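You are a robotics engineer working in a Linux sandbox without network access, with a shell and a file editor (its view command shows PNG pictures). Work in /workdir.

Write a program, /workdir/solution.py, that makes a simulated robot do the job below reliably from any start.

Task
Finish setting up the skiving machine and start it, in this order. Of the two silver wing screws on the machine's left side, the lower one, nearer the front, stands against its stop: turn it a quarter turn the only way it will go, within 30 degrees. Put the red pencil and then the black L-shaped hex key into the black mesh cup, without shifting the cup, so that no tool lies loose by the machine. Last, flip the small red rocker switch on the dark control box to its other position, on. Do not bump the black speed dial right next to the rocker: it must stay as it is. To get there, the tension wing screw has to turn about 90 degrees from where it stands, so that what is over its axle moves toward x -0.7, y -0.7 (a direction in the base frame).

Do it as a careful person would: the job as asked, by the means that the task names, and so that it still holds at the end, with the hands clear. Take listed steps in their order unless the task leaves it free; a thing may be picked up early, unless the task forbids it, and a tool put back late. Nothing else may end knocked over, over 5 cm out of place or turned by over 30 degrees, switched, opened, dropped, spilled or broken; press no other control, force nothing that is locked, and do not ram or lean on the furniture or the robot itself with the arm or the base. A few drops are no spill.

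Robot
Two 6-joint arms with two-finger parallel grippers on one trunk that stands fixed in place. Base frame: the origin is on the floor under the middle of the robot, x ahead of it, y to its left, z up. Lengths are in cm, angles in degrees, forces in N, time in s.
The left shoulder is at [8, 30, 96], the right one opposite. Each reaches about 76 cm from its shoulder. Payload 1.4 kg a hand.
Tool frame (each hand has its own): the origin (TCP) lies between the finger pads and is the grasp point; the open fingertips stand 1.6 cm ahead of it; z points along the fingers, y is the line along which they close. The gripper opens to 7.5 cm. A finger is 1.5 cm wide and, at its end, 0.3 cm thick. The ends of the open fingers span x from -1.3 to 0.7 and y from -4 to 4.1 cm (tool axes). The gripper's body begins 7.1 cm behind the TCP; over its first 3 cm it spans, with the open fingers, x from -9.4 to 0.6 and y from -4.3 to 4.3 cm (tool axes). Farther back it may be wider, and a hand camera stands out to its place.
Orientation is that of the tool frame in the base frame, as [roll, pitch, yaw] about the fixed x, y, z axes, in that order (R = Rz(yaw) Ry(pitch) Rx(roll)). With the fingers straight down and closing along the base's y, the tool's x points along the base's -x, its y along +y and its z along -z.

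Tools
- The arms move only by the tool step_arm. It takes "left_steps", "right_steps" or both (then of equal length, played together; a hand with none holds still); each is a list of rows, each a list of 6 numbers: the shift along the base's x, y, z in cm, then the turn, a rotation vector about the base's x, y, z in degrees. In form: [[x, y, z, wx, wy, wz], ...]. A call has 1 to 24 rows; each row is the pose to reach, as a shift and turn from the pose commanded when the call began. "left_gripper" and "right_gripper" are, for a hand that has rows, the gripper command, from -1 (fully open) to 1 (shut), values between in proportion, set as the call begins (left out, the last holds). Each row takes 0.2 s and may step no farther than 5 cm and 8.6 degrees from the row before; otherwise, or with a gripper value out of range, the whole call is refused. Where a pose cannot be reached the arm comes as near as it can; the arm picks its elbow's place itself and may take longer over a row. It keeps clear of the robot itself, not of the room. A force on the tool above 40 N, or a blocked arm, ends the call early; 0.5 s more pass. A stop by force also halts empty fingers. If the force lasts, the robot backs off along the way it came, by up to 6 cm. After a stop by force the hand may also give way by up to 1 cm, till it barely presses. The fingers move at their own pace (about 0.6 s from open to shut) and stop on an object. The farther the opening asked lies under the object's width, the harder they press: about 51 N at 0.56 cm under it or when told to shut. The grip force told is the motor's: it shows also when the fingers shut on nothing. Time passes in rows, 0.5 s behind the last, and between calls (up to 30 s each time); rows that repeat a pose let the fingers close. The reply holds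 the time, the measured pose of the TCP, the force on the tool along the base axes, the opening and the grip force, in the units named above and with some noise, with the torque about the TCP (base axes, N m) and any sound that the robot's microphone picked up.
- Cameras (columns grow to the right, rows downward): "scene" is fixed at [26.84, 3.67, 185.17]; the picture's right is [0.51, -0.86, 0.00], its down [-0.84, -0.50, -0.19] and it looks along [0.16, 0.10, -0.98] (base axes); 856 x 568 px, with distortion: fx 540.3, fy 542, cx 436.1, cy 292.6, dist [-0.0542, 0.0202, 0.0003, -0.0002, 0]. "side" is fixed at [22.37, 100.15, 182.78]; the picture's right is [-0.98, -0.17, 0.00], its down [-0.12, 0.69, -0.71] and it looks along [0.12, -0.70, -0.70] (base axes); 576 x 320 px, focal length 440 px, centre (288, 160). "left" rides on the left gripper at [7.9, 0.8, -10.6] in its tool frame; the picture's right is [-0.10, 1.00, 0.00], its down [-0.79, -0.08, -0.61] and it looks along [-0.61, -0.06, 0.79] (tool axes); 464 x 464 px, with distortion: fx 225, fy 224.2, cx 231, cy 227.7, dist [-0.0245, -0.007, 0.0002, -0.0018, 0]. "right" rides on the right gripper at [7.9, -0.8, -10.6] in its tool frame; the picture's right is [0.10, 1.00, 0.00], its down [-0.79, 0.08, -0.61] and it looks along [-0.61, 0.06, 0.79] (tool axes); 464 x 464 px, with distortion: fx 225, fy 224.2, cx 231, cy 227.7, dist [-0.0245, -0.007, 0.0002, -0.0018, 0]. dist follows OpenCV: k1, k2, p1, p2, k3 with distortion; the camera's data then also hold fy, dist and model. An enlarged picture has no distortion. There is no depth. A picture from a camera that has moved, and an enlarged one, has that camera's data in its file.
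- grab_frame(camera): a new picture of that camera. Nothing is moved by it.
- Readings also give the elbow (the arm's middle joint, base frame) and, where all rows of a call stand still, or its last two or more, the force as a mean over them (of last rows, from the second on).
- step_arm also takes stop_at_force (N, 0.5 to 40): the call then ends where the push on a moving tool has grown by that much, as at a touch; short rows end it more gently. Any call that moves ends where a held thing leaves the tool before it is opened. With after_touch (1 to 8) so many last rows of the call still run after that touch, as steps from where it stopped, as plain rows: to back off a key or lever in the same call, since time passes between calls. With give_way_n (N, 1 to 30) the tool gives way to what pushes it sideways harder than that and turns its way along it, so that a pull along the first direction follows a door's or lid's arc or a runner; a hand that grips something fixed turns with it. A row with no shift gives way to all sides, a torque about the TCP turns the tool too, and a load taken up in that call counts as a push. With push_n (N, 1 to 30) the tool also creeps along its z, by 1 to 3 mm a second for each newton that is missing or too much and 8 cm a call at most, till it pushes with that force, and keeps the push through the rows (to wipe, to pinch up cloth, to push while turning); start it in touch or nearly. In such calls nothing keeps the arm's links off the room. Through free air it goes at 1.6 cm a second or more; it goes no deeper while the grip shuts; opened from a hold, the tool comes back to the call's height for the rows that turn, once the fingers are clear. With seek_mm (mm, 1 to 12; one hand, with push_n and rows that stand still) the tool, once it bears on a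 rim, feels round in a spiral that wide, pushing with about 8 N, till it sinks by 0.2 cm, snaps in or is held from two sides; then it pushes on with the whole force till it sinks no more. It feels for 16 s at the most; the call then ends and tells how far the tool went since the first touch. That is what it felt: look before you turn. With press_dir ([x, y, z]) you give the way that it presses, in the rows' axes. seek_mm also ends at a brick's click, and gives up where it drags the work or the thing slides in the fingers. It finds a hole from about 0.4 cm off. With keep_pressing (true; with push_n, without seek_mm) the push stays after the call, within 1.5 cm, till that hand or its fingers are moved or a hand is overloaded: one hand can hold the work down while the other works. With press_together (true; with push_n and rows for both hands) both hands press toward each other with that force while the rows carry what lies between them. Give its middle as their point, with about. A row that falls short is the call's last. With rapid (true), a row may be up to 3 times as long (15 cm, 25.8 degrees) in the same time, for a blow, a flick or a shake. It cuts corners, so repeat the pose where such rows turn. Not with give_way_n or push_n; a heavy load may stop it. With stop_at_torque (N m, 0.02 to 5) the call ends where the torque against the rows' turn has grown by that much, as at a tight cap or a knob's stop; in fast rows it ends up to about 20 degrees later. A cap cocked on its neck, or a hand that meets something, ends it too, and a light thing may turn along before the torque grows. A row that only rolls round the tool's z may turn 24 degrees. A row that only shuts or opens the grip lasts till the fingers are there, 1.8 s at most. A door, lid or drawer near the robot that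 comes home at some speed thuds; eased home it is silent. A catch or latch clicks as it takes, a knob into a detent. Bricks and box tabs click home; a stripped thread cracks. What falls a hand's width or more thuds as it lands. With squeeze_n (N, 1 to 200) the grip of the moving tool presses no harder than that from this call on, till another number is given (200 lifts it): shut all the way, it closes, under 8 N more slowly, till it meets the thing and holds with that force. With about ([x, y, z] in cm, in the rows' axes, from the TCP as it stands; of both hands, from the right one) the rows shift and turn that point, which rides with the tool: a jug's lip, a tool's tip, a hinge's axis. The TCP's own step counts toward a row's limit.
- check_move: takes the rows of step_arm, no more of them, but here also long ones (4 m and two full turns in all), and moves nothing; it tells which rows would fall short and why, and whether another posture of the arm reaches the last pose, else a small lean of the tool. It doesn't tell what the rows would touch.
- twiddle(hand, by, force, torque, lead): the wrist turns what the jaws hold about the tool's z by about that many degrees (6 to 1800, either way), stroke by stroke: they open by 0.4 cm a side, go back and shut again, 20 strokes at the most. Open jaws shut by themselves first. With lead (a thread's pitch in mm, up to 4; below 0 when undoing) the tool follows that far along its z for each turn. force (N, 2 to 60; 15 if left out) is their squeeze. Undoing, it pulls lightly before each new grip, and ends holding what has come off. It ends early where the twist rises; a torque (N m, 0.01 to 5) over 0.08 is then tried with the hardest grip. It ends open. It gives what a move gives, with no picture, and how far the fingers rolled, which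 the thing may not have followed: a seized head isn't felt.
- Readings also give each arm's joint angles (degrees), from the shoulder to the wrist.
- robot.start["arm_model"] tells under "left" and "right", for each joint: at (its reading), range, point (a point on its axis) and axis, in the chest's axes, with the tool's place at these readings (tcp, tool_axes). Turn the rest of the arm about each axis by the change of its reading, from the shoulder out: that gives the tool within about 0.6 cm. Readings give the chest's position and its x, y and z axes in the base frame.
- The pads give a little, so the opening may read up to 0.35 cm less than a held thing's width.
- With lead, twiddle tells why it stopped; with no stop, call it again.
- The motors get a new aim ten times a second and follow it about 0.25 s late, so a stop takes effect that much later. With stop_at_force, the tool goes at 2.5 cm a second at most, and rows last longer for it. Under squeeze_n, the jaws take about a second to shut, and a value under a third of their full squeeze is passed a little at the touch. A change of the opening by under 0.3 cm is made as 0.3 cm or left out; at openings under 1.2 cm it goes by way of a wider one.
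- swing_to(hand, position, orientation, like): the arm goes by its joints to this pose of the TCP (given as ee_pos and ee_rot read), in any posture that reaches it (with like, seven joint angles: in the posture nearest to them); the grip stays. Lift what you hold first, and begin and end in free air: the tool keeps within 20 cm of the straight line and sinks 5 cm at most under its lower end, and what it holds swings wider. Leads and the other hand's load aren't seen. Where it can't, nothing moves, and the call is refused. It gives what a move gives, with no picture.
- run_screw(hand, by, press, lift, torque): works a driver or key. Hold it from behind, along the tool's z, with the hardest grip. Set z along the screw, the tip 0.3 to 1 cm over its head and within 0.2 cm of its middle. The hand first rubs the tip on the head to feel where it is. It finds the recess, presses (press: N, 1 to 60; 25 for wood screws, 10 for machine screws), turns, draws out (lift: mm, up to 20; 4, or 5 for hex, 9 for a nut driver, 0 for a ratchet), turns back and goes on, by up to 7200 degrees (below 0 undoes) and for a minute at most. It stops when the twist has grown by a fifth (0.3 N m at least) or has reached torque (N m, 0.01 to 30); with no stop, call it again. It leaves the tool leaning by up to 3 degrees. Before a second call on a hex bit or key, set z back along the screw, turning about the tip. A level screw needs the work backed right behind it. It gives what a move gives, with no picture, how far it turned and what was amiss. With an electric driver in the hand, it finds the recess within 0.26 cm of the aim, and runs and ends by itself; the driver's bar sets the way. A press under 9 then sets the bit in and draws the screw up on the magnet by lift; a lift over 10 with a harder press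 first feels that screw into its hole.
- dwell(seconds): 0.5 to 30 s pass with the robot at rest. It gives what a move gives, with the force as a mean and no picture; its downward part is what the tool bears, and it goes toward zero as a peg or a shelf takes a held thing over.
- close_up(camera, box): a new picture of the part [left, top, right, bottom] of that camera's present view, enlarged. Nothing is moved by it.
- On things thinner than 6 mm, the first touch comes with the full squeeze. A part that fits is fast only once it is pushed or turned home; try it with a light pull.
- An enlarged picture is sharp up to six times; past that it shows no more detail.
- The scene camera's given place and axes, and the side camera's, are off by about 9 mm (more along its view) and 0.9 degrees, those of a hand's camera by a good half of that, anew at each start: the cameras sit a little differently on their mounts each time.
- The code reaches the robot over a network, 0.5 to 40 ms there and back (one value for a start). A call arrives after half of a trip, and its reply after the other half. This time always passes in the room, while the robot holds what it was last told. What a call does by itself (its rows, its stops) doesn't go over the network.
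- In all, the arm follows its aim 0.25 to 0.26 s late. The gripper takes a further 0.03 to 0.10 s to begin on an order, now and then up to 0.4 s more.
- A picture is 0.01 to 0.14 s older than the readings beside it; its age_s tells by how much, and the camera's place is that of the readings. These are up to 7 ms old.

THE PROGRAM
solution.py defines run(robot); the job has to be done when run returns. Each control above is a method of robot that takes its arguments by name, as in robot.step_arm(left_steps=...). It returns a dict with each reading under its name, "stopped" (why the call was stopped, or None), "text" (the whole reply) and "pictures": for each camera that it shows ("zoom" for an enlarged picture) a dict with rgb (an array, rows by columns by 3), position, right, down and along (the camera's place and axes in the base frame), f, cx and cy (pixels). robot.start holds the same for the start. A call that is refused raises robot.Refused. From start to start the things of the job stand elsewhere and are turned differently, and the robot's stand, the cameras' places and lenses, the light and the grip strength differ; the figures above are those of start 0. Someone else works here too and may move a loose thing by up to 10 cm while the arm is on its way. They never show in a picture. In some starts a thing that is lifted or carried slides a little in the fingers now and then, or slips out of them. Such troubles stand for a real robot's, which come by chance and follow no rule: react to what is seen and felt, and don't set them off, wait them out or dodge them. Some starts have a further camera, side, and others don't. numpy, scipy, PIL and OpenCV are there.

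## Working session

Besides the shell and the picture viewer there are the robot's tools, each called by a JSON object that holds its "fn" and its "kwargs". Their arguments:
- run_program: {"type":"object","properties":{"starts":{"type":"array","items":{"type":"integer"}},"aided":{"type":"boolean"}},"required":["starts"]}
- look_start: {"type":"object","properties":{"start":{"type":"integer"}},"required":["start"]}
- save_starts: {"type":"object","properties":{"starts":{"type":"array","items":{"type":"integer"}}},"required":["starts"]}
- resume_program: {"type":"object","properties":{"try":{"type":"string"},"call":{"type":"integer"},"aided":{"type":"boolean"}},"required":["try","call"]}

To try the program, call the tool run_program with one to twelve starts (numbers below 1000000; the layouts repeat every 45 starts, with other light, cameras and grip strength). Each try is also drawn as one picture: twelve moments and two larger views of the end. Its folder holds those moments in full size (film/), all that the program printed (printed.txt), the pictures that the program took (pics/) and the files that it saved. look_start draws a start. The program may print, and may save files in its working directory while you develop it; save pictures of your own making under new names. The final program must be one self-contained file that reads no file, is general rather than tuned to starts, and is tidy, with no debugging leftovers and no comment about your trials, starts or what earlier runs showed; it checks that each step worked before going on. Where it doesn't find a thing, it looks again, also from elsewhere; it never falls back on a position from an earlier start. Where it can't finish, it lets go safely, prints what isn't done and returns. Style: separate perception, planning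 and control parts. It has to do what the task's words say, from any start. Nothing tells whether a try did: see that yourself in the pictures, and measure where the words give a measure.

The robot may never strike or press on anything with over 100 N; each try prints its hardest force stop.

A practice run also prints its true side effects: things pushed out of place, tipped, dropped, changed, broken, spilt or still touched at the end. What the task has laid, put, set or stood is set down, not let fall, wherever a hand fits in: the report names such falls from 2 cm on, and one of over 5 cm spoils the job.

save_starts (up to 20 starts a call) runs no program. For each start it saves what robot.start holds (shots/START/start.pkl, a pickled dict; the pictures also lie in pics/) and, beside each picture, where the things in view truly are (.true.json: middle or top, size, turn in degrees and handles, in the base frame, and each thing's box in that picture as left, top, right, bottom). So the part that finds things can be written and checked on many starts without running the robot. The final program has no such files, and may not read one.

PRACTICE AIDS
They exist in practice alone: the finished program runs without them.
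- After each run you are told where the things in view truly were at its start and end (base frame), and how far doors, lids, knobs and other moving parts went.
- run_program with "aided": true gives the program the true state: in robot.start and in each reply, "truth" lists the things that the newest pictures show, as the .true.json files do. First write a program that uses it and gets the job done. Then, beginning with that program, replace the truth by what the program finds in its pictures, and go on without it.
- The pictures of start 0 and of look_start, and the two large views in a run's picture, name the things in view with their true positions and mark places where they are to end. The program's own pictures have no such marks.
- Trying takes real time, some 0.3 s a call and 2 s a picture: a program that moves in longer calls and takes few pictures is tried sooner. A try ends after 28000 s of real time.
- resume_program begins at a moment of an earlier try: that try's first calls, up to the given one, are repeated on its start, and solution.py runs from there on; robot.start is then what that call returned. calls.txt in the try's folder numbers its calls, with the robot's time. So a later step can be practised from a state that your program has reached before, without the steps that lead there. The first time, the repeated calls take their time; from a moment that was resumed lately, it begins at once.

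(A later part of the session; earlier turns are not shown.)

```bash
cd /workdir && cat src/b_perception.py
```

```text
# =============================================================================
# Perception
# =============================================================================

DEBUG = []


class Picture:
    """A picture with its pinhole camera."""

    DIRECTIONS = 16

    def __init__(self, rgb, focal, centre, pose):
        self.rgb, self.focal, self.centre, self.pose = rgb, focal, centre, pose
        self.size = len(rgb)
        self.clear = np.ones(rgb.shape[:2], np.uint8)

    @classmethod
    def of(cls, data):
        pose = shift(data["position"])
        pose[:3, :3] = Rotation.from_matrix(np.column_stack([data["right"], data["down"], data["along"]])).as_matrix()
        return cls(np.asarray(data["rgb"]), float(data["f"]), np.array([data["cx"], data["cy"]], float), pose)

    def reduced(self, factor):
        size = int(self.size * min(factor, 1))
        scale = size / self.size
        rgb, clear = (cv2.resize(image, (size, size), interpolation=cv2.INTER_AREA) for image in (self.rgb, self.clear))
        smaller = Picture(rgb, self.focal * scale, (self.centre + 0.5) * scale - 0.5, self.pose)
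        smaller.clear = clear
        return smaller

    def scaled_to(self, resolution, point):
        """The picture with at most so many pixels to the cm at a point."""
        return self.reduced(resolution * length(origin(self.pose) - point) / self.focal)

    def project(self, points):
        """The pixels and the depths of points."""
        local = transform(inverse(self.pose), points)
        depth = local[..., 2]
        return self.centre + self.focal * local[..., :2] / np.maximum(depth, 0.1)[..., None], depth

    def hide(self, points):
        """Marks what lies behind the convex hull of points as not seen."""
        pixels, _ = self.project(points)
        cv2.fillConvexPoly(self.clear, cv2.convexHull(np.clip(pixels, -9999, 9999).astype(np.int32)), 0)

    def shows(self, pixels):
        inside = ((pixels > 2) & (pixels < self.size - 3)).all(axis=-1)
        column, row = np.moveaxis(np.clip(pixels, 0, self.size - 1).astype(int), -1, 0)
        return inside & (self.clear[row, column] > 0)

    @cached_property
    def levels(self):
        return np.log(cv2.GaussianBlur(self.rgb.astype(np.float32), (0, 0), 0.8) + 20)

    @cached_property
    def redness(self):
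        return self.levels[..., 0] - self.levels[..., 1]

    @cached_property
    def darkness(self):
        return -self.levels[..., 0]

    @cached_property
    def gradient(self):
        """The gradient of the log brightness, in units of what makes a faint edge."""
        grey = cv2.GaussianBlur(self.rgb.astype(np.float32).mean(axis=2), (0, 0), 1.0)
        level = np.log(grey + 25)
        gradient = np.dstack([cv2.Sobel(level, cv2.CV_32F, 1, 0), cv2.Sobel(level, cv2.CV_32F, 0, 1)]) / 8
        return gradient / max(0.008, 2.5 * np.percentile(length(gradient), 30))

    @cached_property
    def edge_distances(self):
        """For each direction of the gradient, every pixel's distance to such an edge."""
        across, down = (np.clip(100 * self.gradient[..., i], -3e4, 3e4).astype(np.int16) for i in (0, 1))
        edges = (cv2.Canny(across, down, 100, 200, L2gradient=True) > 0) & (self.clear > 0)
        direction, step = heading(self.gradient), 360 / self.DIRECTIONS
        others = [~edges | (np.abs(wrapped(direction - step * k)) > step) for k in range(self.DIRECTIONS)]
        return [cv2.distanceTransform(other.astype(np.uint8), cv2.DIST_L2, 3) for other in others]

    def edge_nearness(self, tolerance):
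        """How much nearer each pixel is to an edge of each direction than its surroundings are."""
        maps = [np.exp(-(np.minimum(distance / tolerance, 5)) ** 2 / 2) for distance in self.edge_distances]
        width = int(10 * tolerance) + 10
        return np.array([near - 0.7 * cv2.blur(near, (width, width)) for near in maps]) * self.clear


def sample(image, pixels):
    """An image's values at a table of pixels."""
    pixels = pixels.astype(np.float32)
    return cv2.remap(image, pixels[..., 0], pixels[..., 1], cv2.INTER_LINEAR, borderMode=cv2.BORDER_REPLICATE)


def right_of(directions):
    return directions[..., ::-1] * (-1, 1)


def points_along(edges, counts):
    """Evenly spread points on edges, each with a second point a little farther along."""
    index = np.repeat(np.arange(len(edges)), counts)
    fraction = np.concatenate([(np.arange(count) + 0.5) / count for count in counts])
    start, way = edges[index, 0], edges[index, 1] - edges[index, 0]
    points = start + fraction[:, None] * way
    return np.stack([points, points + 0.1 * unit(way)]), index


def rank_poses(picture, edges, poses, tolerance):
    """How well the edges of a model lie on those of the picture, at each of the poses."""
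    sizes = length(edges[:, 1] - edges[:, 0])
    points, _ = points_along(edges, np.clip(np.sqrt(sizes).round().astype(int), 1, 4))
    nearness, scores = picture.edge_nearness(tolerance), []
    for part in np.array_split(poses, len(poses) // 2000 + 1):
        pixels, ahead = (picture.project(transform(part, p))[0] for p in points)
        direction = np.round(heading(right_of(ahead - pixels)) * picture.DIRECTIONS / 360).astype(int)
        column, row = np.moveaxis(np.clip(pixels, 0, picture.size - 1).round().astype(int), -1, 0)
        seen = picture.shows(pixels)
        total = (nearness[direction % picture.DIRECTIONS, row, column] * seen).sum(axis=1)
        scores.append(total / np.sqrt(seen.sum(axis=1) + 10))
    return np.concatenate(scores)


def measure_edges(picture, edges, pose, reach):
    """Looks across a model's edges for the picture's edges.

    Gives the points tried, their normals in the picture, the offsets of what was
    found (nan for nothing) and the edges that the points belong to.
    """
    ends, depths = picture.project(transform(pose, edges))
    counts = np.clip(length(ends[:, 1] - ends[:, 0]) / 7, 1, 10).astype(int)
    points, index = points_along(edges, counts)
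    points = transform(pose, points)
    (pixels, ahead), _ = picture.project(points)
    seen = picture.shows(pixels) & (depths[index].min(axis=1) > 2)
    points, pixels, normals = points[0, seen], pixels[seen], right_of(unit(ahead - pixels)[seen])
    if not seen.any():
        return points, normals, np.empty(0), index[seen]
    steps = np.arange(-reach - 1, reach + 2)
    gradient = sample(picture.gradient, pixels[:, None] + steps[:, None] * normals[:, None])
    across = (gradient * normals[:, None]).sum(axis=-1)
    before, middle, after = across[:, :-2], across[:, 1:-1], across[:, 2:]
    is_edge = (middle >= before) & (middle > after) & (middle > 1) & (middle > 0.88 * length(gradient[:, 1:-1]))
    merit = is_edge * np.sqrt(np.abs(middle)) * np.exp(-(steps[1:-1] / reach) ** 2)
    best = np.arange(len(merit)), merit.argmax(axis=1)
    bend = np.minimum(before[best] - 2 * middle[best] + after[best], -1e-6)
    offsets = steps[1:-1][best[1]] + (before[best] - after[best]) / (2 * bend)
    return points, normals, np.where(is_edge[best], offsets, np.nan), index[seen]


Fit = namedtuple("Fit", "pose found share covariance")


def is_sound(fit, found, share):
    return fit.found >= found and fit.share >= share


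def fit_edges(views, start, expected, doubt, reaches=(8, 6, 4, 3, 2, 2)):
    """Refines a model's pose on (picture, edges) pairs that were taken from one camera pose.

    The fit begins at start. It leans toward expected as far as the doubt about
    that (cm, degrees, at the camera) warrants.
    """
    camera, pose = views[0][0].pose, start
    stiffness = 1 / np.repeat(doubt, 3) ** 2
    for reach in reaches:
        slopes, offsets = [], []
        for picture, edges in views:
            points, normals, found, _ = measure_edges(picture, edges, pose, reach)
            local = transform(inverse(camera), points)
            by_shift = np.column_stack([normals, -(normals * local[:, :2]).sum(axis=1) / local[:, 2]])
            by_shift *= picture.focal / local[:, 2:]
            slopes.append(np.hstack([by_shift, np.radians(np.cross(local, by_shift))]))
            offsets.append(found)
        tried = np.concatenate(offsets)
        slopes, offsets = np.vstack(slopes)[np.isfinite(tried)], tried[np.isfinite(tried)]
        strayed, step = six_values(inverse(camera) @ pose @ inverse(expected) @ camera), np.zeros(6)
        for _ in range(3):
            weighted = slopes.T * 0.25 / (1 + ((offsets - slopes @ step) / (0.4 * reach)) ** 2) ** 2
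            covariance = np.linalg.inv(weighted @ slopes + np.diag(stiffness))
            step = covariance @ (weighted @ offsets - stiffness * strayed)
        pose = camera @ disturbance(step) @ inverse(camera) @ pose
    found = int((np.abs(offsets - slopes @ step) < 1.2).sum())
    return Fit(pose, found, found / max(len(tried), 1), covariance)


def best_fit(views, candidates, tolerance, expected, doubt):
    """Fits a model from the most promising of many candidate poses."""
    picture, edges = views[0]
    marks = np.array([edges.min(axis=(0, 1)), edges.max(axis=(0, 1)), edges[0, 0]])
    leaders = candidates[np.argsort(-rank_poses(picture, edges, candidates, tolerance))[:300]]
    fits = []
    while len(leaders) and len(fits) < 8:
        first = leaders[0]
        fits.append(fit_edges(views, first, first if expected is None else expected, doubt))
        pixels, _ = picture.project(transform(leaders, marks))
        leaders = leaders[length(pixels - pixels[0]).max(axis=1) > 2 * tolerance]
    return max(fits, key=lambda fit: fit.found * fit.share)


def refind(views, expected, doubt):
    """Fits a model that is about at the expected pose."""
    camera = views[0][0].pose
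    candidates = camera @ scatter(6000, np.repeat(doubt, 3)) @ inverse(camera) @ expected
    return best_fit(views, candidates, 4, expected, doubt)


def in_front(machine, poses):
    """Those of the poses that lie on the stretch of bench in front of the machine."""
    local = origin(inverse(machine) @ poses)
    return poses[(local[:, 0] > -64) & (local[:, 0] < -16) & (local[:, 1] > -80) & (local[:, 1] < 35)]


def standing_poses(picture, where, step, mark, height, yaws, least_dip=20):
    """Upright poses at a height that bring a model's mark onto a grid of pixels, where a mask allows."""
    pixels = step * np.argwhere((where & (picture.clear > 0))[::step, ::step])[:, ::-1]
    rays = unit(np.column_stack([pixels - picture.centre, np.full(len(pixels), picture.focal)])) @ picture.pose[:3, :3].T
    rays = rays[rays[:, 2] < -np.sin(np.radians(least_dip))]
    spots = origin(picture.pose) + rays * (height + mark[2] - picture.pose[2, 3]) / rays[:, 2:]
    return (shift(spots)[:, None] @ turn(Z, yaws) @ shift(-mark)).reshape(-1, 4, 4)


def outline(picture, pose, corners):
    """The edges that bound a dark convex body in a picture."""
    pixels, _ = picture.project(transform(pose, corners))
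    return closed(corners[cv2.convexHull(pixels.astype(np.float32), clockwise=True, returnPoints=False).ravel()])


def search_machine(pictures):
    """Looks for the machine anywhere in pictures whose camera may be well off its given pose."""
    views = [(picture, MACHINE_EDGES) for picture in pictures]
    for error in (0, -6, 6):
        poses = standing_poses(pictures[0], True, 5, MACHINE_MIDDLE, BENCH + AXLE_HEIGHT + error,
                               np.arange(-80, 81, 5), least_dip=12)
        fit = best_fit(views, poses, 3, None, (3, 8))
        if is_sound(fit, 120, 0.55):
            return fit
    return None


def search_cup(picture, machine):
    """The likeliest pose of the cup in a wide view, or None."""
    poses = np.vstack([standing_poses(picture, True, 4, CUP_HEIGHT * Z, BENCH + error, [0.0]) for error in (-1, 1)])
    poses = in_front(machine, poses)
    if not len(poses):
        return None
    fit = best_fit([(picture, CUP_RINGS)], poses, 3, None, (1, 1))
    return upright(fit.pose, CUP_HEIGHT) if is_sound(fit, 20, 0.35) else None


def confirm_cup(picture, pose):
    """The exact pose of the cup if it is about at pose, else None."""
    picture = picture.scaled_to(10, transform(pose, CUP_HEIGHT * Z))
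    wall = outline(picture, pose, CUP_WALL)
    sides = wall[wall[:, 0, 2] != wall[:, 1, 2]]
    edges = np.vstack([outline(picture, pose, CUP_RIM), outline(picture, pose, CUP_BASE), CUP_MOUTH, sides])
    fit = refind([(picture, edges)], pose, (1.2, 1.5))
    DEBUG.append(fit)
    foot = origin(upright(fit.pose, CUP_HEIGHT))
    return shift(foot) if is_sound(fit, 40, 0.5) and abs(foot[2] - BENCH) < 2.2 else None


def misses_cup(picture, pose):
    """Whether a view from any side has the cup's place in sight, but not the cup there."""
    top = transform(pose, CUP_HEIGHT * Z)
    if picture.shows(picture.project(transform(pose, CUP_RIM))[0]).mean() < 0.5:
        return False
    picture = picture.scaled_to(7, top)
    fit = refind([(picture, outline(picture, pose, CUP_BODY))], pose, (0.7, 1.0))
    DEBUG.append((fit, transform(fit.pose, CUP_HEIGHT * Z) - top))
    return fit.share < 0.52 or length(transform(fit.pose, CUP_HEIGHT * Z) - top) > 1.6


def search_box(picture, machine):
    """The likeliest pose of the control box in a wide view, or None."""
    poses = standing_poses(picture, picture.redness > 0.45, 4, ROCKER_PIVOT + 0.55 * Z, BENCH, np.arange(0, 360, 6))
    poses = in_front(machine, poses)
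    if not len(poses):
        return None
    edges = np.vstack([closed(BOX_CORNERS[:4]), closed(BOX_CORNERS[4:8]), closed(rocked(ROCKER_FACE, 0))])
    return upright(best_fit([(picture, edges)], poses, 4, None, (1, 1)).pose, ROCKER_PIVOT[2])


def confirm_box(picture, pose):
    """The exact pose of the control box if it is about at pose, else None."""
    nearby = shift((BENCH - pose[2, 3]) * Z) @ pose @ scatter(8000, (1, 1, 0.25, 0, 0, 5))
    models = [np.vstack([outline(picture, pose, BOX_CORNERS), closed(rocked(ROCKER_FACE, tilt))]) for tilt in (OFF, ON)]
    fit = max((best_fit([(picture, edges)], nearby, 4, None, (0.5, 1.5)) for edges in models), key=lambda fit: fit.found)
    DEBUG.append(fit)
    return upright(fit.pose, ROCKER_PIVOT[2]) if is_sound(fit, 32, 0.5) else None


def slant(pixels):
    """The direction in which the convex hull of pixels is longest."""
    moments = cv2.moments(cv2.convexHull(pixels.astype(np.float32)))
    return np.degrees(np.arctan2(2 * moments["mu11"], moments["mu20"] - moments["mu02"])) / 2


def read_rocker(picture, box_pose):
    """ON or OFF, by the slant of the rocker's red patch; None if the view does not tell."""
    on, off, face = (picture.project(transform(box_pose, rocked(points, tilt)))[0]
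                     for points, tilt in ((ROCKER_BODY, ON), (ROCKER_BODY, OFF), (ROCKER_FACE, 0)))
    if not picture.shows(face).all():
        return None
    column, row = face.mean(axis=0).astype(int)
    _, patches = cv2.connectedComponents((picture.redness > picture.redness[row, column] / 2).astype(np.uint8))
    seen = slant(np.argwhere(patches == patches[row, column])[:, ::-1])
    from_on, from_off = (abs(wrapped(seen - slant(pixels), 180)) for pixels in (on, off))
    DEBUG.append((from_on, from_off))
    if min(from_on, from_off) > 6 or abs(from_on - from_off) < 6:
        return None
    return ON if from_on < from_off else OFF


def read_wings(picture, machine):
    """The angle of the screw's wings from upright toward the front, or None if they are not made out."""
    angles, x, z = combinations(np.arange(0, 180, 2), *[np.linspace(-0.2, 0.2, 15)] * 2)
    scores = rank_poses(picture, WING_EDGES, machine @ shift(np.column_stack([x, 0 * x, z])) @ turn(Y, -angles), 2)
    best = angles[scores.argmax()]
    rival = scores[np.abs(wrapped(angles - best, 180)) > 20].max()
    DEBUG.append((best, scores.max(), rival))
    return best if scores.max() > rival + 0.2 else None


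def stroke_strengths(picture, tool, strokes, poses, unseen=0.0):
    """For each pose, from 0 to 1, how clearly lines of a tool's colour and width run along the strokes."""
    colour = getattr(picture, tool.colour)
    points, _ = points_along(strokes, [8] * len(strokes))
    strengths = []
    for part in np.array_split(poses, len(poses) // 10000 + 1):
        (pixels, depths), (ahead, _) = (picture.project(transform(part, p)) for p in points)
        aside = right_of(unit(ahead - pixels)) * (1.5 + 2 * tool.radius * picture.focal / np.maximum(depths, 5))[..., None]
        contrasts = sample(colour, pixels) - np.array([sample(colour, pixels + aside), sample(colour, pixels - aside)])
        weaker, stronger = np.sort(np.tanh(np.maximum(contrasts, 0) / 0.3), axis=0)
        strengths.append(np.where(picture.shows(pixels), 0.75 * weaker + 0.25 * stronger, unseen))
    return np.vstack(strengths).mean(axis=-1)


def match_tool(picture, tool, poses, unseen=0.0):
    """Homes in on a lying tool from candidate poses. Gives the best pose and its score."""
    def rate(poses):
        return (stroke_strengths(picture, tool, tool.strokes, poses, unseen)
                - 0.5 * stroke_strengths(picture, tool, tool.gaps, poses))

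    for scale in (1, 0.5, 0.25):
        leaders = poses[np.argsort(-rate(poses))[:40]]
        changes = disturbance(RANDOM.normal(size=(50 * len(leaders), 6)) * (0.8, 0.2, 0, 0, 0, 2) * scale)
        poses = np.repeat(leaders, 50, axis=0) @ changes
    scores = rate(poses)
    DEBUG.append(scores.max())
    return poses[scores.argmax()], scores.max()


def search_tool(tool, picture, machine):
    """The likeliest pose of a lying tool in a wide view, or None."""
    thin = cv2.morphologyEx(getattr(picture, tool.colour), cv2.MORPH_TOPHAT, np.ones((21, 21))) > 0.3
    poses = standing_poses(picture, thin, 2, 0 * Z, BENCH + tool.radius, np.arange(0, 180, 4), least_dip=25)
    poses = in_front(machine, poses)
    if not len(poses):
        return None
    poses = poses[np.argsort(-stroke_strengths(picture, tool, tool.axes[:1] * 0.7, poses))[:4000]]
    pose, score = match_tool(picture, tool, np.vstack([poses @ flip for flip in (np.eye(4), *turn(np.eye(3), 180))]))
    return pose if score > 0.6 else None


def confirm_tool(tool, picture, pose):
    """The exact pose of a tool if it lies about at pose, else None."""
    nearby = pose @ disturbance(RANDOM.normal(size=(4000, 6)) * (1.0, 1.0, 0, 0, 0, 3))
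    pose, score = match_tool(picture, tool, nearby, unseen=0.6)
    return pose if score > 0.76 else None


def along(ways):
    """Poses whose x axes point along ways."""
    return turn(Z, heading(ways)) @ turn(Y, -np.degrees(np.arcsin(unit(ways)[:, 2])))


def shows_key_in(picture, cup):
    """Whether the upper part of the hex key is seen through the cup's mouth, leaning on its wall."""
    picture = picture.scaled_to(9, transform(cup, CUP_HEIGHT * Z))
    mouth, _ = picture.project(transform(cup, circle(CUP_BORE - 0.3, 9.5)))
    picture.clear &= cv2.fillConvexPoly(np.zeros_like(picture.clear), mouth.astype(np.int32), 1)
    count, reach, shaft = 20000, CUP_BORE - KEY.radius, length(KEY.axes[0, 1] - KEY.axes[0, 0])
    feet, tops = transform(turn(Z, RANDOM.uniform(0, 360, (2, count))), reach * X)
    feet *= np.sqrt(RANDOM.random((count, 1)))
    ways = tops - feet + np.sqrt(shaft**2 - length(tops - feet) ** 2)[:, None] * Z
    poses = cup @ shift(feet + RANDOM.uniform(0.5, 1.5, (count, 1)) * Z) @ along(ways)
    upper_part = np.array([(3.1, 0, 0), (8.9, 0, 0)])
    ends, _ = picture.project(transform(poses, upper_part))
    poses = poses[length(ends[:, 0] - ends[:, 1]) > 22]
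    DEBUG.append(stroke_strengths(picture, KEY, upper_part[None], poses).max())
    return stroke_strengths(picture, KEY, upper_part[None], poses).max() > 0.78


def find_leaning_pencil(views):
    """The pose, in the cup's frame, of a pencil that leans on its rim in all the (picture, cup) pairs; or None."""
    foot_side, across = combinations(np.arange(0, 360, 3), np.arange(-140, 141, 7))
    reach = CUP_BORE - PENCIL.radius
    feet = transform(turn(Z, foot_side), (reach, 0, CUP_FLOOR + 0.2))
    ways = transform(turn(Z, foot_side + 180 + across), (reach, 0, CUP_HEIGHT)) - feet
    poses = shift(feet) @ along(ways) @ shift(PENCIL.axes[0, 1])
    scores = np.mean([stroke_strengths(picture, PENCIL, PENCIL.strokes, cup @ poses)
                      - 0.5 * stroke_strengths(picture, PENCIL, PENCIL.gaps, cup @ poses) for picture, cup in views], axis=0)
    DEBUG.append(scores.max())
    return poses[scores.argmax()] if scores.max() > 0.55 else None


def finger_edges(opening):
    """The outline of both fingers as the hand camera sees it, in the tool frame."""
    corners = np.array([(0.76, 2.08, -4.8), (0.72, 0.64, -1.31), (0.69, 0.16, 1.49),
                        (0.43, 0.0, 1.62), (-0.71, -0.06, 1.32), (-4.59, 0.14, -3.2)]) + opening / 2 * Y
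    edges = np.stack([corners[:-1], corners[1:]], axis=1)
    return np.concatenate([edges, edges[:, ::-1] * (1, -1, 1)])


def hide_gripper(picture, tool, opening):
    finger = np.array([(1.0, -0.2, 2.0), (1.0, 0.6, 2.0), (-1, -0.2, 2.0), (-9.5, -0.3, -5), (1, -0.3, -6),
                       (1, 2.7, -5), (-9.5, 2.7, -5), (1, 2.7, -8)]) + opening / 2 * Y
    body = np.column_stack(combinations((1.2, -9), (-4.8, 4.8), (-5.3, -12)))
    for part in (finger, finger * (1, -1, 1), body):
        picture.hide(transform(tool, part))


class Calibration:
    """Works out the arms' joint offsets, the camera mounts and the machine's pose from sightings."""

    ARM_DOUBT = np.array([0.8, 2.5, 4, 4, 2.5, 2.5, 0.45, 0.45, 0.45, 0.3, 0.3, 0.3])
    MACHINE_DOUBT = np.array([10, 10, 0.5, 10])
    PLAY = np.diag(np.repeat((0.15, 0.3), 3) ** 2)

    def __init__(self, arms, machine):
        self.arms, self.first_guess, self.machine = arms, machine, machine
        self.doubt = np.concatenate([self.ARM_DOUBT] * len(arms) + [self.MACHINE_DOUBT])
        self.values = np.zeros(len(self.doubt))
        self.sightings = []

    def add(self, arm, fit, of_fingers=False):
        """Takes in a fit of the machine, or of the arm's own fingers, made at the arm's present pose."""
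        covariance = fit.covariance + self.PLAY * (0.01 if of_fingers else 1)
        weights = np.linalg.inv(np.linalg.cholesky(covariance))
        joints = None if of_fingers else arm.joints - arm.kinematics.offsets
        self.sightings.append((self.arms.index(arm), joints, inverse(arm.camera) @ fit.pose, weights))
        self.values = least_squares(self.misfit, self.values, loss="soft_l1", f_scale=2).x
        offsets, mounts, self.machine = self.unpack(self.values)
        for each, offset, mount in zip(self.arms, offsets, mounts):
            each.kinematics.offsets, each.mount = offset, mount

    def unpack(self, values):
        of_arms, of_machine = values[:-4].reshape(-1, 12), values[-4:]
        mounts = [arm.lens.pose @ disturbance(error) for arm, error in zip(self.arms, of_arms[:, 6:])]
        return of_arms[:, :6], mounts, self.first_guess @ shift(of_machine[:3]) @ turn(Z, of_machine[3])

    def misfit(self, values):
        offsets, mounts, machine = self.unpack(values)
        misfits = [values / self.doubt]
        for index, joints, seen, weights in self.sightings:
            expected = inverse(mounts[index])
            if joints is not None:
                expected = expected @ inverse(self.arms[index].kinematics.tool(joints + offsets[index])) @ machine
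            misfits.append(weights @ six_values(seen @ inverse(expected)))
        return np.concatenate(misfits)
```

```bash
cd /workdir && cat src/c_planning.py src/d_control.py
```

```text
# =============================================================================
# Planning
# =============================================================================

# A block is a box grown by its rounding; with a ring, it is swept round its z axis at that radius.
Block = namedtuple("Block", "pose half rounding ring", defaults=(0.0, 0.0))


def box(frame, x0, x1, y0, y1, z0, z1):
    low, high = np.array([x0, y0, z0]), np.array([x1, y1, z1])
    return Block(frame @ shift((low + high) / 2), (high - low) / 2)


def rod(frame, start, end, radius):
    start, end = np.asarray(start, float), np.asarray(end, float)
    way = end - start
    dip = -np.degrees(np.arctan2(way[2], length(way[:2])))
    return Block(frame @ shift((start + end) / 2) @ attitude(heading(way), dip, 0), length(way) / 2 * Z, radius)


def tube(frame, inner, outer, height):
    return Block(frame @ shift(height / 2 * Z), np.array([outer - inner, 0, height]) / 2, ring=(inner + outer) / 2)


def clearance_of(centres, radii, blocks):
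    """The least gap between each set of balls and the blocks."""
    least = np.full(centres.shape[:-2], np.inf)
    for pose, half, rounding, ring in blocks:
        local = transform(inverse(pose), centres)
        if ring:
            local[..., 0], local[..., 1] = length(local[..., :2]) - ring, 0
        beyond = np.maximum(np.abs(local) - half, 0)
        distances = np.sqrt(np.einsum("...i,...i", beyond, beyond))
        least = np.minimum(least, (distances - radii).min(axis=-1) - rounding)
    return least


BASE = np.eye(4)
CROSSBAR = box(BASE, -12, 16.5, -48, 48, 60, 85.5)
SURROUNDINGS = [box(BASE, -100, 150, -150, 150, 60, BENCH), CROSSBAR, box(BASE, -9, 5, -5, 5, 60, 200),
                rod(BASE, (6, 30, 85), (6, 30, 97), 6), rod(BASE, (6, -30, 85), (6, -30, 97), 6)]
ANYWHERE_IN_CUP = tube(BASE, 0, 7, 15)  # takes in the pencil, whichever way it leans


def arm_blocks(kinematics, joints):
    corners = [origin(link) for link in kinematics.links(joints)]
    return [rod(BASE, start, end, radius) for start, end, radius in zip(corners, corners[1:], (6, 9, 11))]


def machine_blocks(machine):
    """The machine, and the space around it that the hands keep out of."""
    body = [(-12.7, 24, -46, -4.7, -5.3, 5.2), (-9, 24, -46, -4.7, 0, 7.7), (-14.3, -4, -18, -4.1, 3.7, 6),
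            (-17.5, -12, -32, -7, -5.3, 2.2), (-8.8, -6, -4.7, -1.7, 3.9, 6), (-0.5, 0.8, -4.7, -1.8, -0.9, 6.7),
            (4.5, 7.5, -4.7, -1.5, 1.7, 5.7), (-16, 3, -5, 0, -5.3, -4.3), (-7.5, 12, -24, -10, 4, 25),
            (-14, -3, -11, -6.5, 18, 23)]
    rods = [((-8.3, -2.5, 4.8), (-14.3, -2.7, 0), 0.8), ((-14.8, -2.7, -0.3), (-15.2, -2.7, -0.5), 1.4),
            ((-12.5, -2.7, -3.2), (-14.8, -2.7, -3.2), 1.3)]
    around = [(1.5, 10, 10, 52, -5.3, -2.6), (10, 22, 10, 36, -5.3, 9), (6, 22, 38, 54, -5.3, 23),
              (-20, 22, 54, 90, -5.3, 27), (22, 60, -100, 100, -5.3, 120), (-32, 22, -100, -60, -5.3, 14)]
    return [box(machine, *sides) for sides in body + around] + [rod(machine, *ends) for ends in rods]


def control_box_blocks(pose):
    """The box, and its dial with room to spare."""
    (x0, y0, _), (x1, y1, top) = BOX_CORNERS.min(axis=0), BOX_CORNERS.max(axis=0)
    return [box(pose, x0, x1, y0, y1, 0, top), tube(pose @ shift(DIAL * (1, 1, 0)), 0, 3.0, DIAL[2] + 1.5)]


def tool_blocks(tool, pose):
    return [rod(pose, *ends, tool.radius) for ends in tool.axes]


def tool_balls(tool, pose):
    """Balls (x, y, z, radius) along a tool, in the frame that its pose is given in."""
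    ends = transform(pose, tool.axes)
    centres = np.vstack([np.linspace(a, b, int(length(b - a) / 0.7) + 2) for a, b in ends])
    return np.column_stack([centres, np.full(len(centres), tool.radius)])


class Space:
    """Where one arm, with its hand and what that holds, is clear of a set of blocks."""

    def __init__(self, kinematics, hand_balls, blocks):
        self.kinematics, self.hand_balls, self.blocks = kinematics, hand_balls, blocks

    def clearance(self, joints):
        """The robot keeps off its crossbar by what the motors read, so that is allowed for as well."""
        true, as_read = (self.kinematics.balls(each, self.hand_balls) for each in (joints, joints - self.kinematics.offsets))
        return np.minimum(clearance_of(*true, self.blocks), clearance_of(*as_read, [CROSSBAR]))

    def rate(self, poses):
        """The joint angles, the joint slack and the clearance of each of a stack of tool poses."""
        joints = self.kinematics.joints(poses)
        slack = self.kinematics.slack(joints)
        clearance = np.full(slack.shape, -np.inf)
        clearance[slack > 0] = self.clearance(joints[slack > 0])
        return joints, slack, clearance

    def route(self, start, goal, margin):
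        """Joint waypoints from start to goal; near its ends the way may be as tight as they are."""
        ends = np.array([start, goal])
        room_at_ends = self.clearance(ends) - 0.2

        def is_free(joints):
            eased = room_at_ends + 0.08 * np.maximum(np.abs(joints[:, None] - ends).max(axis=-1) - 3, 0)
            return self.clearance(joints) >= np.minimum(margin, eased.min(axis=1))

        def connects(a, b):
            return is_free(np.linspace(a, b, int(np.abs(a - b).max() / 2) + 2)).all()

        if connects(start, goal):
            return [goal]
        stops = start + RANDOM.random((900, 1)) * (goal - start)
        stops += RANDOM.normal(size=(900, 6)) * RANDOM.uniform(5, 40, (900, 1))
        stops = stops[self.kinematics.slack(stops) > 10]
        stops = stops[is_free(stops)]
        from_start, to_goal = [], []
        for stop in stops[np.argsort(length(stops - start) + length(stops - goal))][:250]:
            first, second = connects(start, stop), connects(stop, goal)
            if first and second:
                return [stop, goal]
            from_start += [stop] * bool(first)
            to_goal += [stop] * bool(second)
        for a, b in itertools.product(from_start[:15], to_goal[:15]):
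            if connects(a, b):
                return [a, b, goal]
        return None


def plan_view(space, now, target, azimuth, dip, distance, margin, leeway=25):
    """Joint angles from which the hand camera sees target, from near the wished direction."""
    count = 4000
    off = RANDOM.normal(size=(count, 3)) * RANDOM.random((count, 1))
    dips = dip + leeway * off[:, 1]
    sight = (turn(Z, azimuth) @ turn(Y, 90 + dips) @ turn(X, leeway * off[:, 0])
             @ turn(Z, RANDOM.uniform(-180, 180, count)))
    camera = target - sight[:, :3, 2] * distance * np.exp(0.2 * off[:, 2:])
    poses = shift(camera) @ sight @ turn(Y, 15) @ shift(-space.kinematics.camera)
    joints, slack, clearance = space.rate(poses)
    cost = length(off) + length(joints - now) / 500 + np.maximum(16 - slack, 0) / 30
    cost[(slack < 9) | (clearance < margin)] = np.inf
    return joints[np.argmin(cost)] if np.isfinite(cost.min()) else None


class Stroke(namedtuple("Stroke", "azimuth low high")):
    """The way that the fingers point at the screw, and the tilts between which they can turn it."""

    @property
    def middle(self):
        return (self.low + self.high) / 2


def pinch_pose(machine, azimuth, tilt, back=0.0):
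    """The fingertips astride the screw's collar, turned by tilt about its axle; back draws them off."""
    return (machine @ shift(COLLAR) @ turn(Y, tilt) @ attitude(azimuth, 0, -90)
            @ shift((-0.1, 0, -1.1 - back)))


def plan_stroke(space, machine):
    """The widest turn about the screw's axle that the hand can make, or None.

    The hand goes close to the machine, and the arm is stretched out, only as far as need be.
    """
    tilts = np.arange(5, 66)
    for margin, bend, least in ((1.1, 11, 30), (0.75, 11, 12), (0.5, 9, 9), (0.3, 8, 7), (0.3, 5, 7), (0.25, 1, 4)):
        strokes = []
        for azimuth in range(-42, -21):
            _, slack, clearance = space.rate(pinch_pose(machine, azimuth, tilts))
            usable = np.concatenate([[0], (slack > bend) & (clearance > margin), [0]])
            bounds = np.flatnonzero(np.diff(usable)).reshape(-1, 2)
            strokes += [Stroke(azimuth, tilts[first], tilts[last - 1]) for first, last in bounds]
        widest = max(strokes, key=lambda stroke: stroke.high - stroke.low, default=None)
        if widest and widest.high - widest.low >= least:
            return widest
    return None


def share_out(angle, stroke):
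    """The first and last tilts of equal strokes that together turn the screw's top by angle toward the front."""
    lost = 1.0
    count = int(np.ceil(abs(angle) / (stroke.high - stroke.low - lost)))
    tilts = (stroke.high, stroke.high - abs(angle) / count - lost)
    return [tilts if angle > 0 else tilts[::-1]] * count


FINGERTIP = np.array([0.0, 0.0, 1.5])

# A grip is a hold (x, y, facing) and three angles of the hand: its tilt toward the camera's side,
# its skew to the tool, which the closing fingers take out, and its lean about the tool.
Insertion = namedtuple("Insertion", "pose rise cost")


def grips_for(holds, tilts, skews=(0, -14, 14, -28, 28), leans=(0, -10, 10)):
    index, *angles = combinations(np.arange(len(holds)), tilts, skews, leans)
    return np.column_stack([np.array(holds, float)[index], *angles])


def grasp_poses(tool, lying, grips, skewed=True):
    """The hand's poses with the fingertips on the bench, astride a lying tool."""
    x, y, facing, tilt, skew, lean = np.moveaxis(grips, -1, 0)
    spot = origin(lying @ shift(np.stack([x, y, 0 * x], axis=-1))) - tool.radius * Z
    level = shift(spot) @ turn(Z, heading(lying[..., :3, 0]) + facing + skew * skewed)
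    return level @ turn(X, lean) @ turn(Y, -tilt) @ turn(X, 180) @ shift(-FINGERTIP)


def held_pose(tool, lying, grip):
    """Where a tool lies in the hand once the fingers have closed on it."""
    return inverse(grasp_poses(tool, lying, grip, skewed=False)) @ lying


def grasp_costs(space, tool, lying, grips):
    """How awkward it is to come down on a lying tool with each of the grips; infinite where it cannot be done."""
    poses = grasp_poses(tool, lying, grips)
    _, slack, clearance = space.rate(np.array([shift(height * Z) @ poses for height in (1.4, 3.2, 6, 10)]))
    costs = (np.maximum(1 - slack.min(axis=0) / 15, 0) ** 2 + np.maximum(2.5 - clearance[1:].min(axis=0), 0) ** 2
             + (grips[..., 4] / 25) ** 2 + (grips[..., 5] / 9) ** 2)
    return np.where((slack.min(axis=0) > 2) & (clearance.min(axis=0) > 0.6), costs, np.inf)


def plan_insertion(space, cup, contents, load, wished_lean):
    """The pose from which a held tool is let go in the cup, having come straight down by rise; or None.

    The load is the tool's balls in the hand's frame. The wished lean is a level
    vector, as long as the tool's top should lean that way in degrees.
    """
    far_end = load[np.argmax(length(load[:, :3] - FINGERTIP)), :3] - FINGERTIP
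    tilt = np.degrees(np.arctan2(far_end[2], far_end[0]))
    outward = heading(origin(cup) - space.kinematics.base)
    means, spreads = np.array([outward, *wished_lean[:2], 0, 0, 0.9]), np.array([45, 12, 12, 1.2, 1.2, 0.6])

    def rate(values):
        azimuth, lean, aside, gap = values[:, 0], values[:, 1:3] @ (Y, -X), values[:, 3:5], values[:, 5]
        poses = turn(lean) @ attitude(azimuth, tilt, 0)
        centres = transform(poses, load[:, :3])
        lowest = centres[..., 2].min(axis=1)
        within = (centres[..., 2:] < lowest[:, None, None] + CUP_HEIGHT).astype(float)
        middle = (centres * within).sum(axis=1) / within.sum(axis=1)
        poses[:, :3, 3] = origin(cup) + np.column_stack([aside - middle[:, :2], CUP_FLOOR + load[0, 3] + gap - lowest])
        rise = CUP_HEIGHT + 2.0 - gap
        way = shift(np.multiply.outer(np.outer((0, 0.15, 0.4, 1), rise), Z)) @ poses
        _, slack, hand_room = space.rate(way)
        lowered = shift(np.outer(np.arange(8), Z))[:, None] @ poses
        wall_room, contents_room = (clearance_of(transform(lowered, load[:, :3]), load[:, 3], blocks).min(axis=0)
                                    for blocks in ([tube(cup, CUP_BORE, CUP_RADIUS, CUP_HEIGHT)], contents))
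        slack, hand_room = slack.min(axis=0), hand_room.min(axis=0)
        cost = (np.maximum(1.8 - wall_room, 0) ** 2 + np.maximum(1.8 - hand_room, 0) ** 2
                + np.maximum(1.6 - contents_room, 0) ** 2 + np.maximum(1 - slack / 15, 0) ** 2
                + 0.4 * (gap - 0.5) ** 2 + (length(values[:, 1:3] - wished_lean[:2]) / 20) ** 2)
        outside = length(aside) > CUP_BORE - 1
        cost[(slack < 2) | (np.minimum(wall_room, hand_room) < 0.4) | (gap < 0.3) | (gap > 3) | outside] = np.inf
        return poses, rise, cost

    values = means + spreads * RANDOM.normal(size=(600, 6))
    for scale in (0.5, 0.3, 0.2, 0.1):
        leaders = values[np.argsort(rate(values)[2])[:15]]
        values = np.vstack([leaders, np.repeat(leaders, 10, axis=0) + scale * spreads * RANDOM.normal(size=(150, 6))])
    poses, rises, costs = rate(values)
    best = np.argmin(costs)
    return Insertion(poses[best], rises[best], costs[best]) if np.isfinite(costs[best]) else None


Handling = namedtuple("Handling", "hand grip lay cost")


def plan_handling(spaces, tool, lying, insertion_cost, places):
    """How to get a lying tool into the cup; the cost is infinite if there is no way.

    Gives the hand, its grip and, where it is better to turn the tool round on the
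    bench first, the one of the places to lay it at. insertion_cost(hand, held)
    rates the way into the cup.
    """
    options, handy = [], []
    for (hand, space), tilt in itertools.product(spaces.items(), (30, 20, 10, 0, -10)):
        grips = grips_for(tool.cup_holds, [tilt])
        into_cup = insertion_cost(hand, held_pose(tool, lying, grips[0]))
        costs = grasp_costs(space, tool, lying, grips) + into_cup + ((tilt - 20) / 40) ** 2
        options.append(Handling(hand, grips[np.argmin(costs)], None, costs.min()))
        handy.append((into_cup, hand, grips[0]))
    direct = min(options, key=lambda option: option.cost)
    handy = sorted(handy, key=lambda entry: entry[0])[:4]
    detour = 2.0
    if direct.cost < handy[0][0] + detour or not len(places):
        return direct
    afterwards = np.min([grasp_costs(spaces[hand], tool, places, grip) + cost for cost, hand, grip in handy], axis=0)
    afterwards = np.minimum(afterwards, 10 + handy[0][0]) + detour + length(origin(places) - origin(lying)) / 30
    grips = grips_for(tool.other_holds, (0, 20, -10, 10, -20, -30))
    for hand, space in spaces.items():
        costs = grasp_costs(space, tool, lying, grips) + (grips[:, 3] / 40) ** 2
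        for index in np.argsort(costs)[:6]:
            totals = costs[index] + afterwards + grasp_costs(space, tool, places, grips[index] * (1, 1, 1, 1, 0, 1))
            options.append(Handling(hand, grips[index], places[np.argmin(totals)], totals.min()))
    return min(options, key=lambda option: option.cost)


def free_places(machine, tool, lying, blocks):
    """Poses for a tool on the open front part of the bench, well away from the blocks."""
    spots = transform(machine, RANDOM.uniform((-48, -50, -AXLE_HEIGHT), (-33, 0, -AXLE_HEIGHT), (300, 3)))
    places = shift(spots + tool.radius * Z) @ turn(Z, RANDOM.uniform(0, 360, 300)) @ shift(-origin(lying)) @ lying
    balls = tool_balls(tool, np.eye(4))
    return places[clearance_of(transform(places, balls[:, :3]), balls[:, 3], blocks) > 4]


Press = namedtuple("Press", "pose cost")
TIP_CORNERS = np.array([(x, y, z) for x, z in ((0.55, 1.6), (-0.7, 1.35)) for y in (-0.25, 0.25)])


def plan_press(space, point):
    """The pose in which the shut fingers' lowest corner rests on a point, having come straight down; or None."""
    outward = heading(point - space.kinematics.base)
    azimuth, dip, roll = RANDOM.uniform((outward - 80, 15, -180), (outward + 80, 90, 180), (6000, 3)).T
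    poses = attitude(azimuth, dip, roll)
    corners = transform(poses, TIP_CORNERS)
    weights = np.exp(-corners[..., 2:] / 0.05 + corners[..., 2:].min(axis=1, keepdims=True) / 0.05)
    poses[:, :3, 3] = point - (corners * weights).sum(axis=1) / weights.sum(axis=1)
    _, slack, clearance = space.rate(np.array([shift(height * Z) @ poses for height in (0, 3, 7)]))
    pressed_slack = space.kinematics.slack(space.kinematics.joints(shift(-4 * Z) @ poses))
    slack = np.minimum(slack.min(axis=0), pressed_slack)
    costs = (np.maximum(1 - slack / 15, 0) ** 2 * 3 + np.maximum(1.0 - clearance[0], 0) * 3
             + np.maximum(3.5 - clearance[1:].min(axis=0), 0) ** 2 / 4 + ((75 - dip) / 45) ** 2)
    costs[(slack < 1.5) | (clearance.min(axis=0) < 0.3)] = np.inf
    best = np.argmin(costs)
    return Press(poses[best], costs[best]) if np.isfinite(costs[best]) else None


# =============================================================================
# Control
# =============================================================================

class Arm:
    """Moves one arm and works its gripper and camera. All poses are true ones, as far as calibrated."""

    FULL_OPENING = 7.5

    def __init__(self, robot, hand, readings):
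        self.robot, self.hand, self.readings = robot, hand, readings
        self.kinematics = Kinematics(hand)
        self.command = self.motor_pose
        self.lens = Picture.of(robot.grab_frame(camera=hand)["pictures"][hand])
        self.lens.pose = self.mount = inverse(self.motor_pose) @ self.lens.pose
        self.load = np.empty((0, 4))  # balls along what the hand holds
        self.clicks = 0
        self.is_anchored = False

    def reading(self, name):
        return np.array(self.readings[f"{self.hand}_{name}"], float)

    @property
    def motor_pose(self):
        pose = shift(self.reading("ee_pos"))
        pose[:3, :3] = Rotation.from_euler("xyz", self.reading("ee_rot"), degrees=True).as_matrix()
        return pose

    @property
    def joints(self):
        return self.kinematics.joints(self.motor_pose) + self.kinematics.offsets

    @property
    def pose(self):
        return self.kinematics.tool(self.joints)

    @property
    def aim(self):
        """The commanded pose, which the tool trails."""
        return self.kinematics.offset(self.command, self.kinematics.offsets)

    @property
    def camera(self):
        return self.pose @ self.mount

    @property
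    def opening(self):
        return float(self.reading("grip_width"))

    def play(self, joints, step, opening=None, rest=1, **options):
        """Commands a densely sampled way, in rows at most step apart. Raises a Setback if that is cut short.

        Each call starts and ends gently, since the soft joints overshoot a sudden halt.
        """
        if opening is not None:
            options[f"{self.hand}_gripper"] = float(np.clip(1 - 2 * opening / self.FULL_OPENING, -1, 1))
        way = self.kinematics.tool(joints - self.kinematics.offsets)
        steps = np.maximum(pose_distance(way[:-1], way[1:]), np.abs(np.diff(joints, axis=0)).max(axis=1) / 2)
        travelled = np.concatenate([[0], np.cumsum(steps)])
        legs = int(travelled[-1] / (12 * step)) + 1
        count = int(np.pi / 2 * travelled[-1] / legs / step) + 1
        eased = (1 - np.cos(np.pi * np.minimum(np.arange(1, count + rest + 1) / count, 1))) / 2
        for leg in range(legs):
            poses = way[np.searchsorted(travelled, (leg + eased) / legs * travelled[-1] - 1e-9)]
            rows = np.hstack([origin(poses) - origin(self.command), rotation_vector(poses @ inverse(self.command))])
            reply = self.robot.step_arm(**{f"{self.hand}_steps": rows.tolist()}, **options)
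            self.readings.update(reply)
            self.command = poses[-1]
            lines = reply["text"].splitlines()
            self.clicks += any(line.startswith("heard") and "click" in line for line in lines)
            stop = reply["stopped"] or next((line for line in lines if "out of reach" in line), None)
            if stop:
                on_way = "row's line" in stop or "out of reach" in stop
                self.command = way[np.argmin(pose_distance(way, self.motor_pose))] if on_way else self.motor_pose
                self.is_anchored = False
                raise Setback(stop)

    def anchor(self):
        """At first and after a stop the robot's command is only roughly known. This sets it anew, in free air."""
        if not self.is_anchored:
            angles = Rotation.from_matrix(self.command[:3, :3]).as_euler("xyz", degrees=True)
            like = np.insert(self.kinematics.joints(self.command), 2, 0)
            with suppress(self.robot.Refused):
                self.readings.update(self.robot.swing_to(hand=self.hand, position=origin(self.command).tolist(),
                                                         orientation=angles.tolist(), like=like.tolist()))
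                self.is_anchored = True

    def follow(self, poses, step=1.5, **options):
        """Moves the aim through poses, on straight lines."""
        fractions = np.linspace(0, 1, 150)
        way = np.concatenate([between(a, b, fractions) for a, b in zip([self.aim, *poses], poses)])
        self.play(self.kinematics.joints(way), step, **options)

    def swing(self, goal, step=4.0, **options):
        """Moves the aim on a straight line in joint space."""
        self.play(np.linspace(self.kinematics.joints(self.aim), goal, 1500), step, **options)

    def move_by(self, offset, **options):
        self.follow([shift(offset) @ self.aim], **options)

    def grip(self, opening, press=0.0, **options):
        """Works the fingers, while the aim sinks by press."""
        self.move_by(-press * Z, opening=opening, rest=5, **options)

    def settle(self, goal, tolerance=0.25, tries=4, level=False):
        """Leads the soft joints until the tool really stands at goal; if level, at whatever height it is."""
        for _ in range(tries):
            wanted = shift(level * (self.pose[2, 3] - goal[2, 3]) * Z) @ goal
            error = length(origin(self.pose) - origin(wanted))
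            if error < tolerance:
                break
            if error > 5:
                raise Setback(f"the {self.hand} hand is held up")
            self.swing(self.kinematics.joints(self.aim) + self.kinematics.joints(wanted) - self.joints, step=1.0)

    def feel(self, offset, force):
        """Moves slowly by offset, or until the push on the tool has grown by force. Returns whether it has."""
        try:
            self.move_by(offset, step=0.7, stop_at_force=force)
        except Setback as stop:
            if "force on the tool changed" in str(stop):
                return True
            raise
        return False

    def press_down(self, depth, forces):
        """Sinks by depth, then presses the fingertips down with each force in turn, until a click is heard."""
        clicks = self.clicks
        self.move_by(-depth * Z, step=0.4)
        rest, lead = self.kinematics.joints(self.aim), self.kinematics.lead(self.joints, FINGERTIP, -Z)
        with suppress(Setback):
            for force in forces:
                if self.clicks == clicks:
                    self.swing(rest + force * lead, step=0.7, rest=2)
        self.swing(rest, step=1.5)
        return self.clicks > clicks

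    def look(self, target=None, radius=None, hide_fingers=True):
        """A picture from the hand camera: all of its view, or what lies within radius of target."""
        size = self.lens.size
        corners = [0, 0, size, size]
        if target is not None:
            centre, depth = self.lens.project(transform(self.lens.pose @ inverse(self.camera), target))
            half = np.clip(radius * self.lens.focal / max(depth, 1), size / 14, size / 2)
            centre = np.clip(centre, half, size - half)
            corners = [int(round(value)) for value in (*(centre - half), *(centre + half))]
        picture = Picture.of(self.robot.close_up(camera=self.hand, box=corners)["pictures"]["zoom"])
        picture.pose = self.camera
        if hide_fingers:
            hide_gripper(picture, self.pose, self.opening)
        return picture
```

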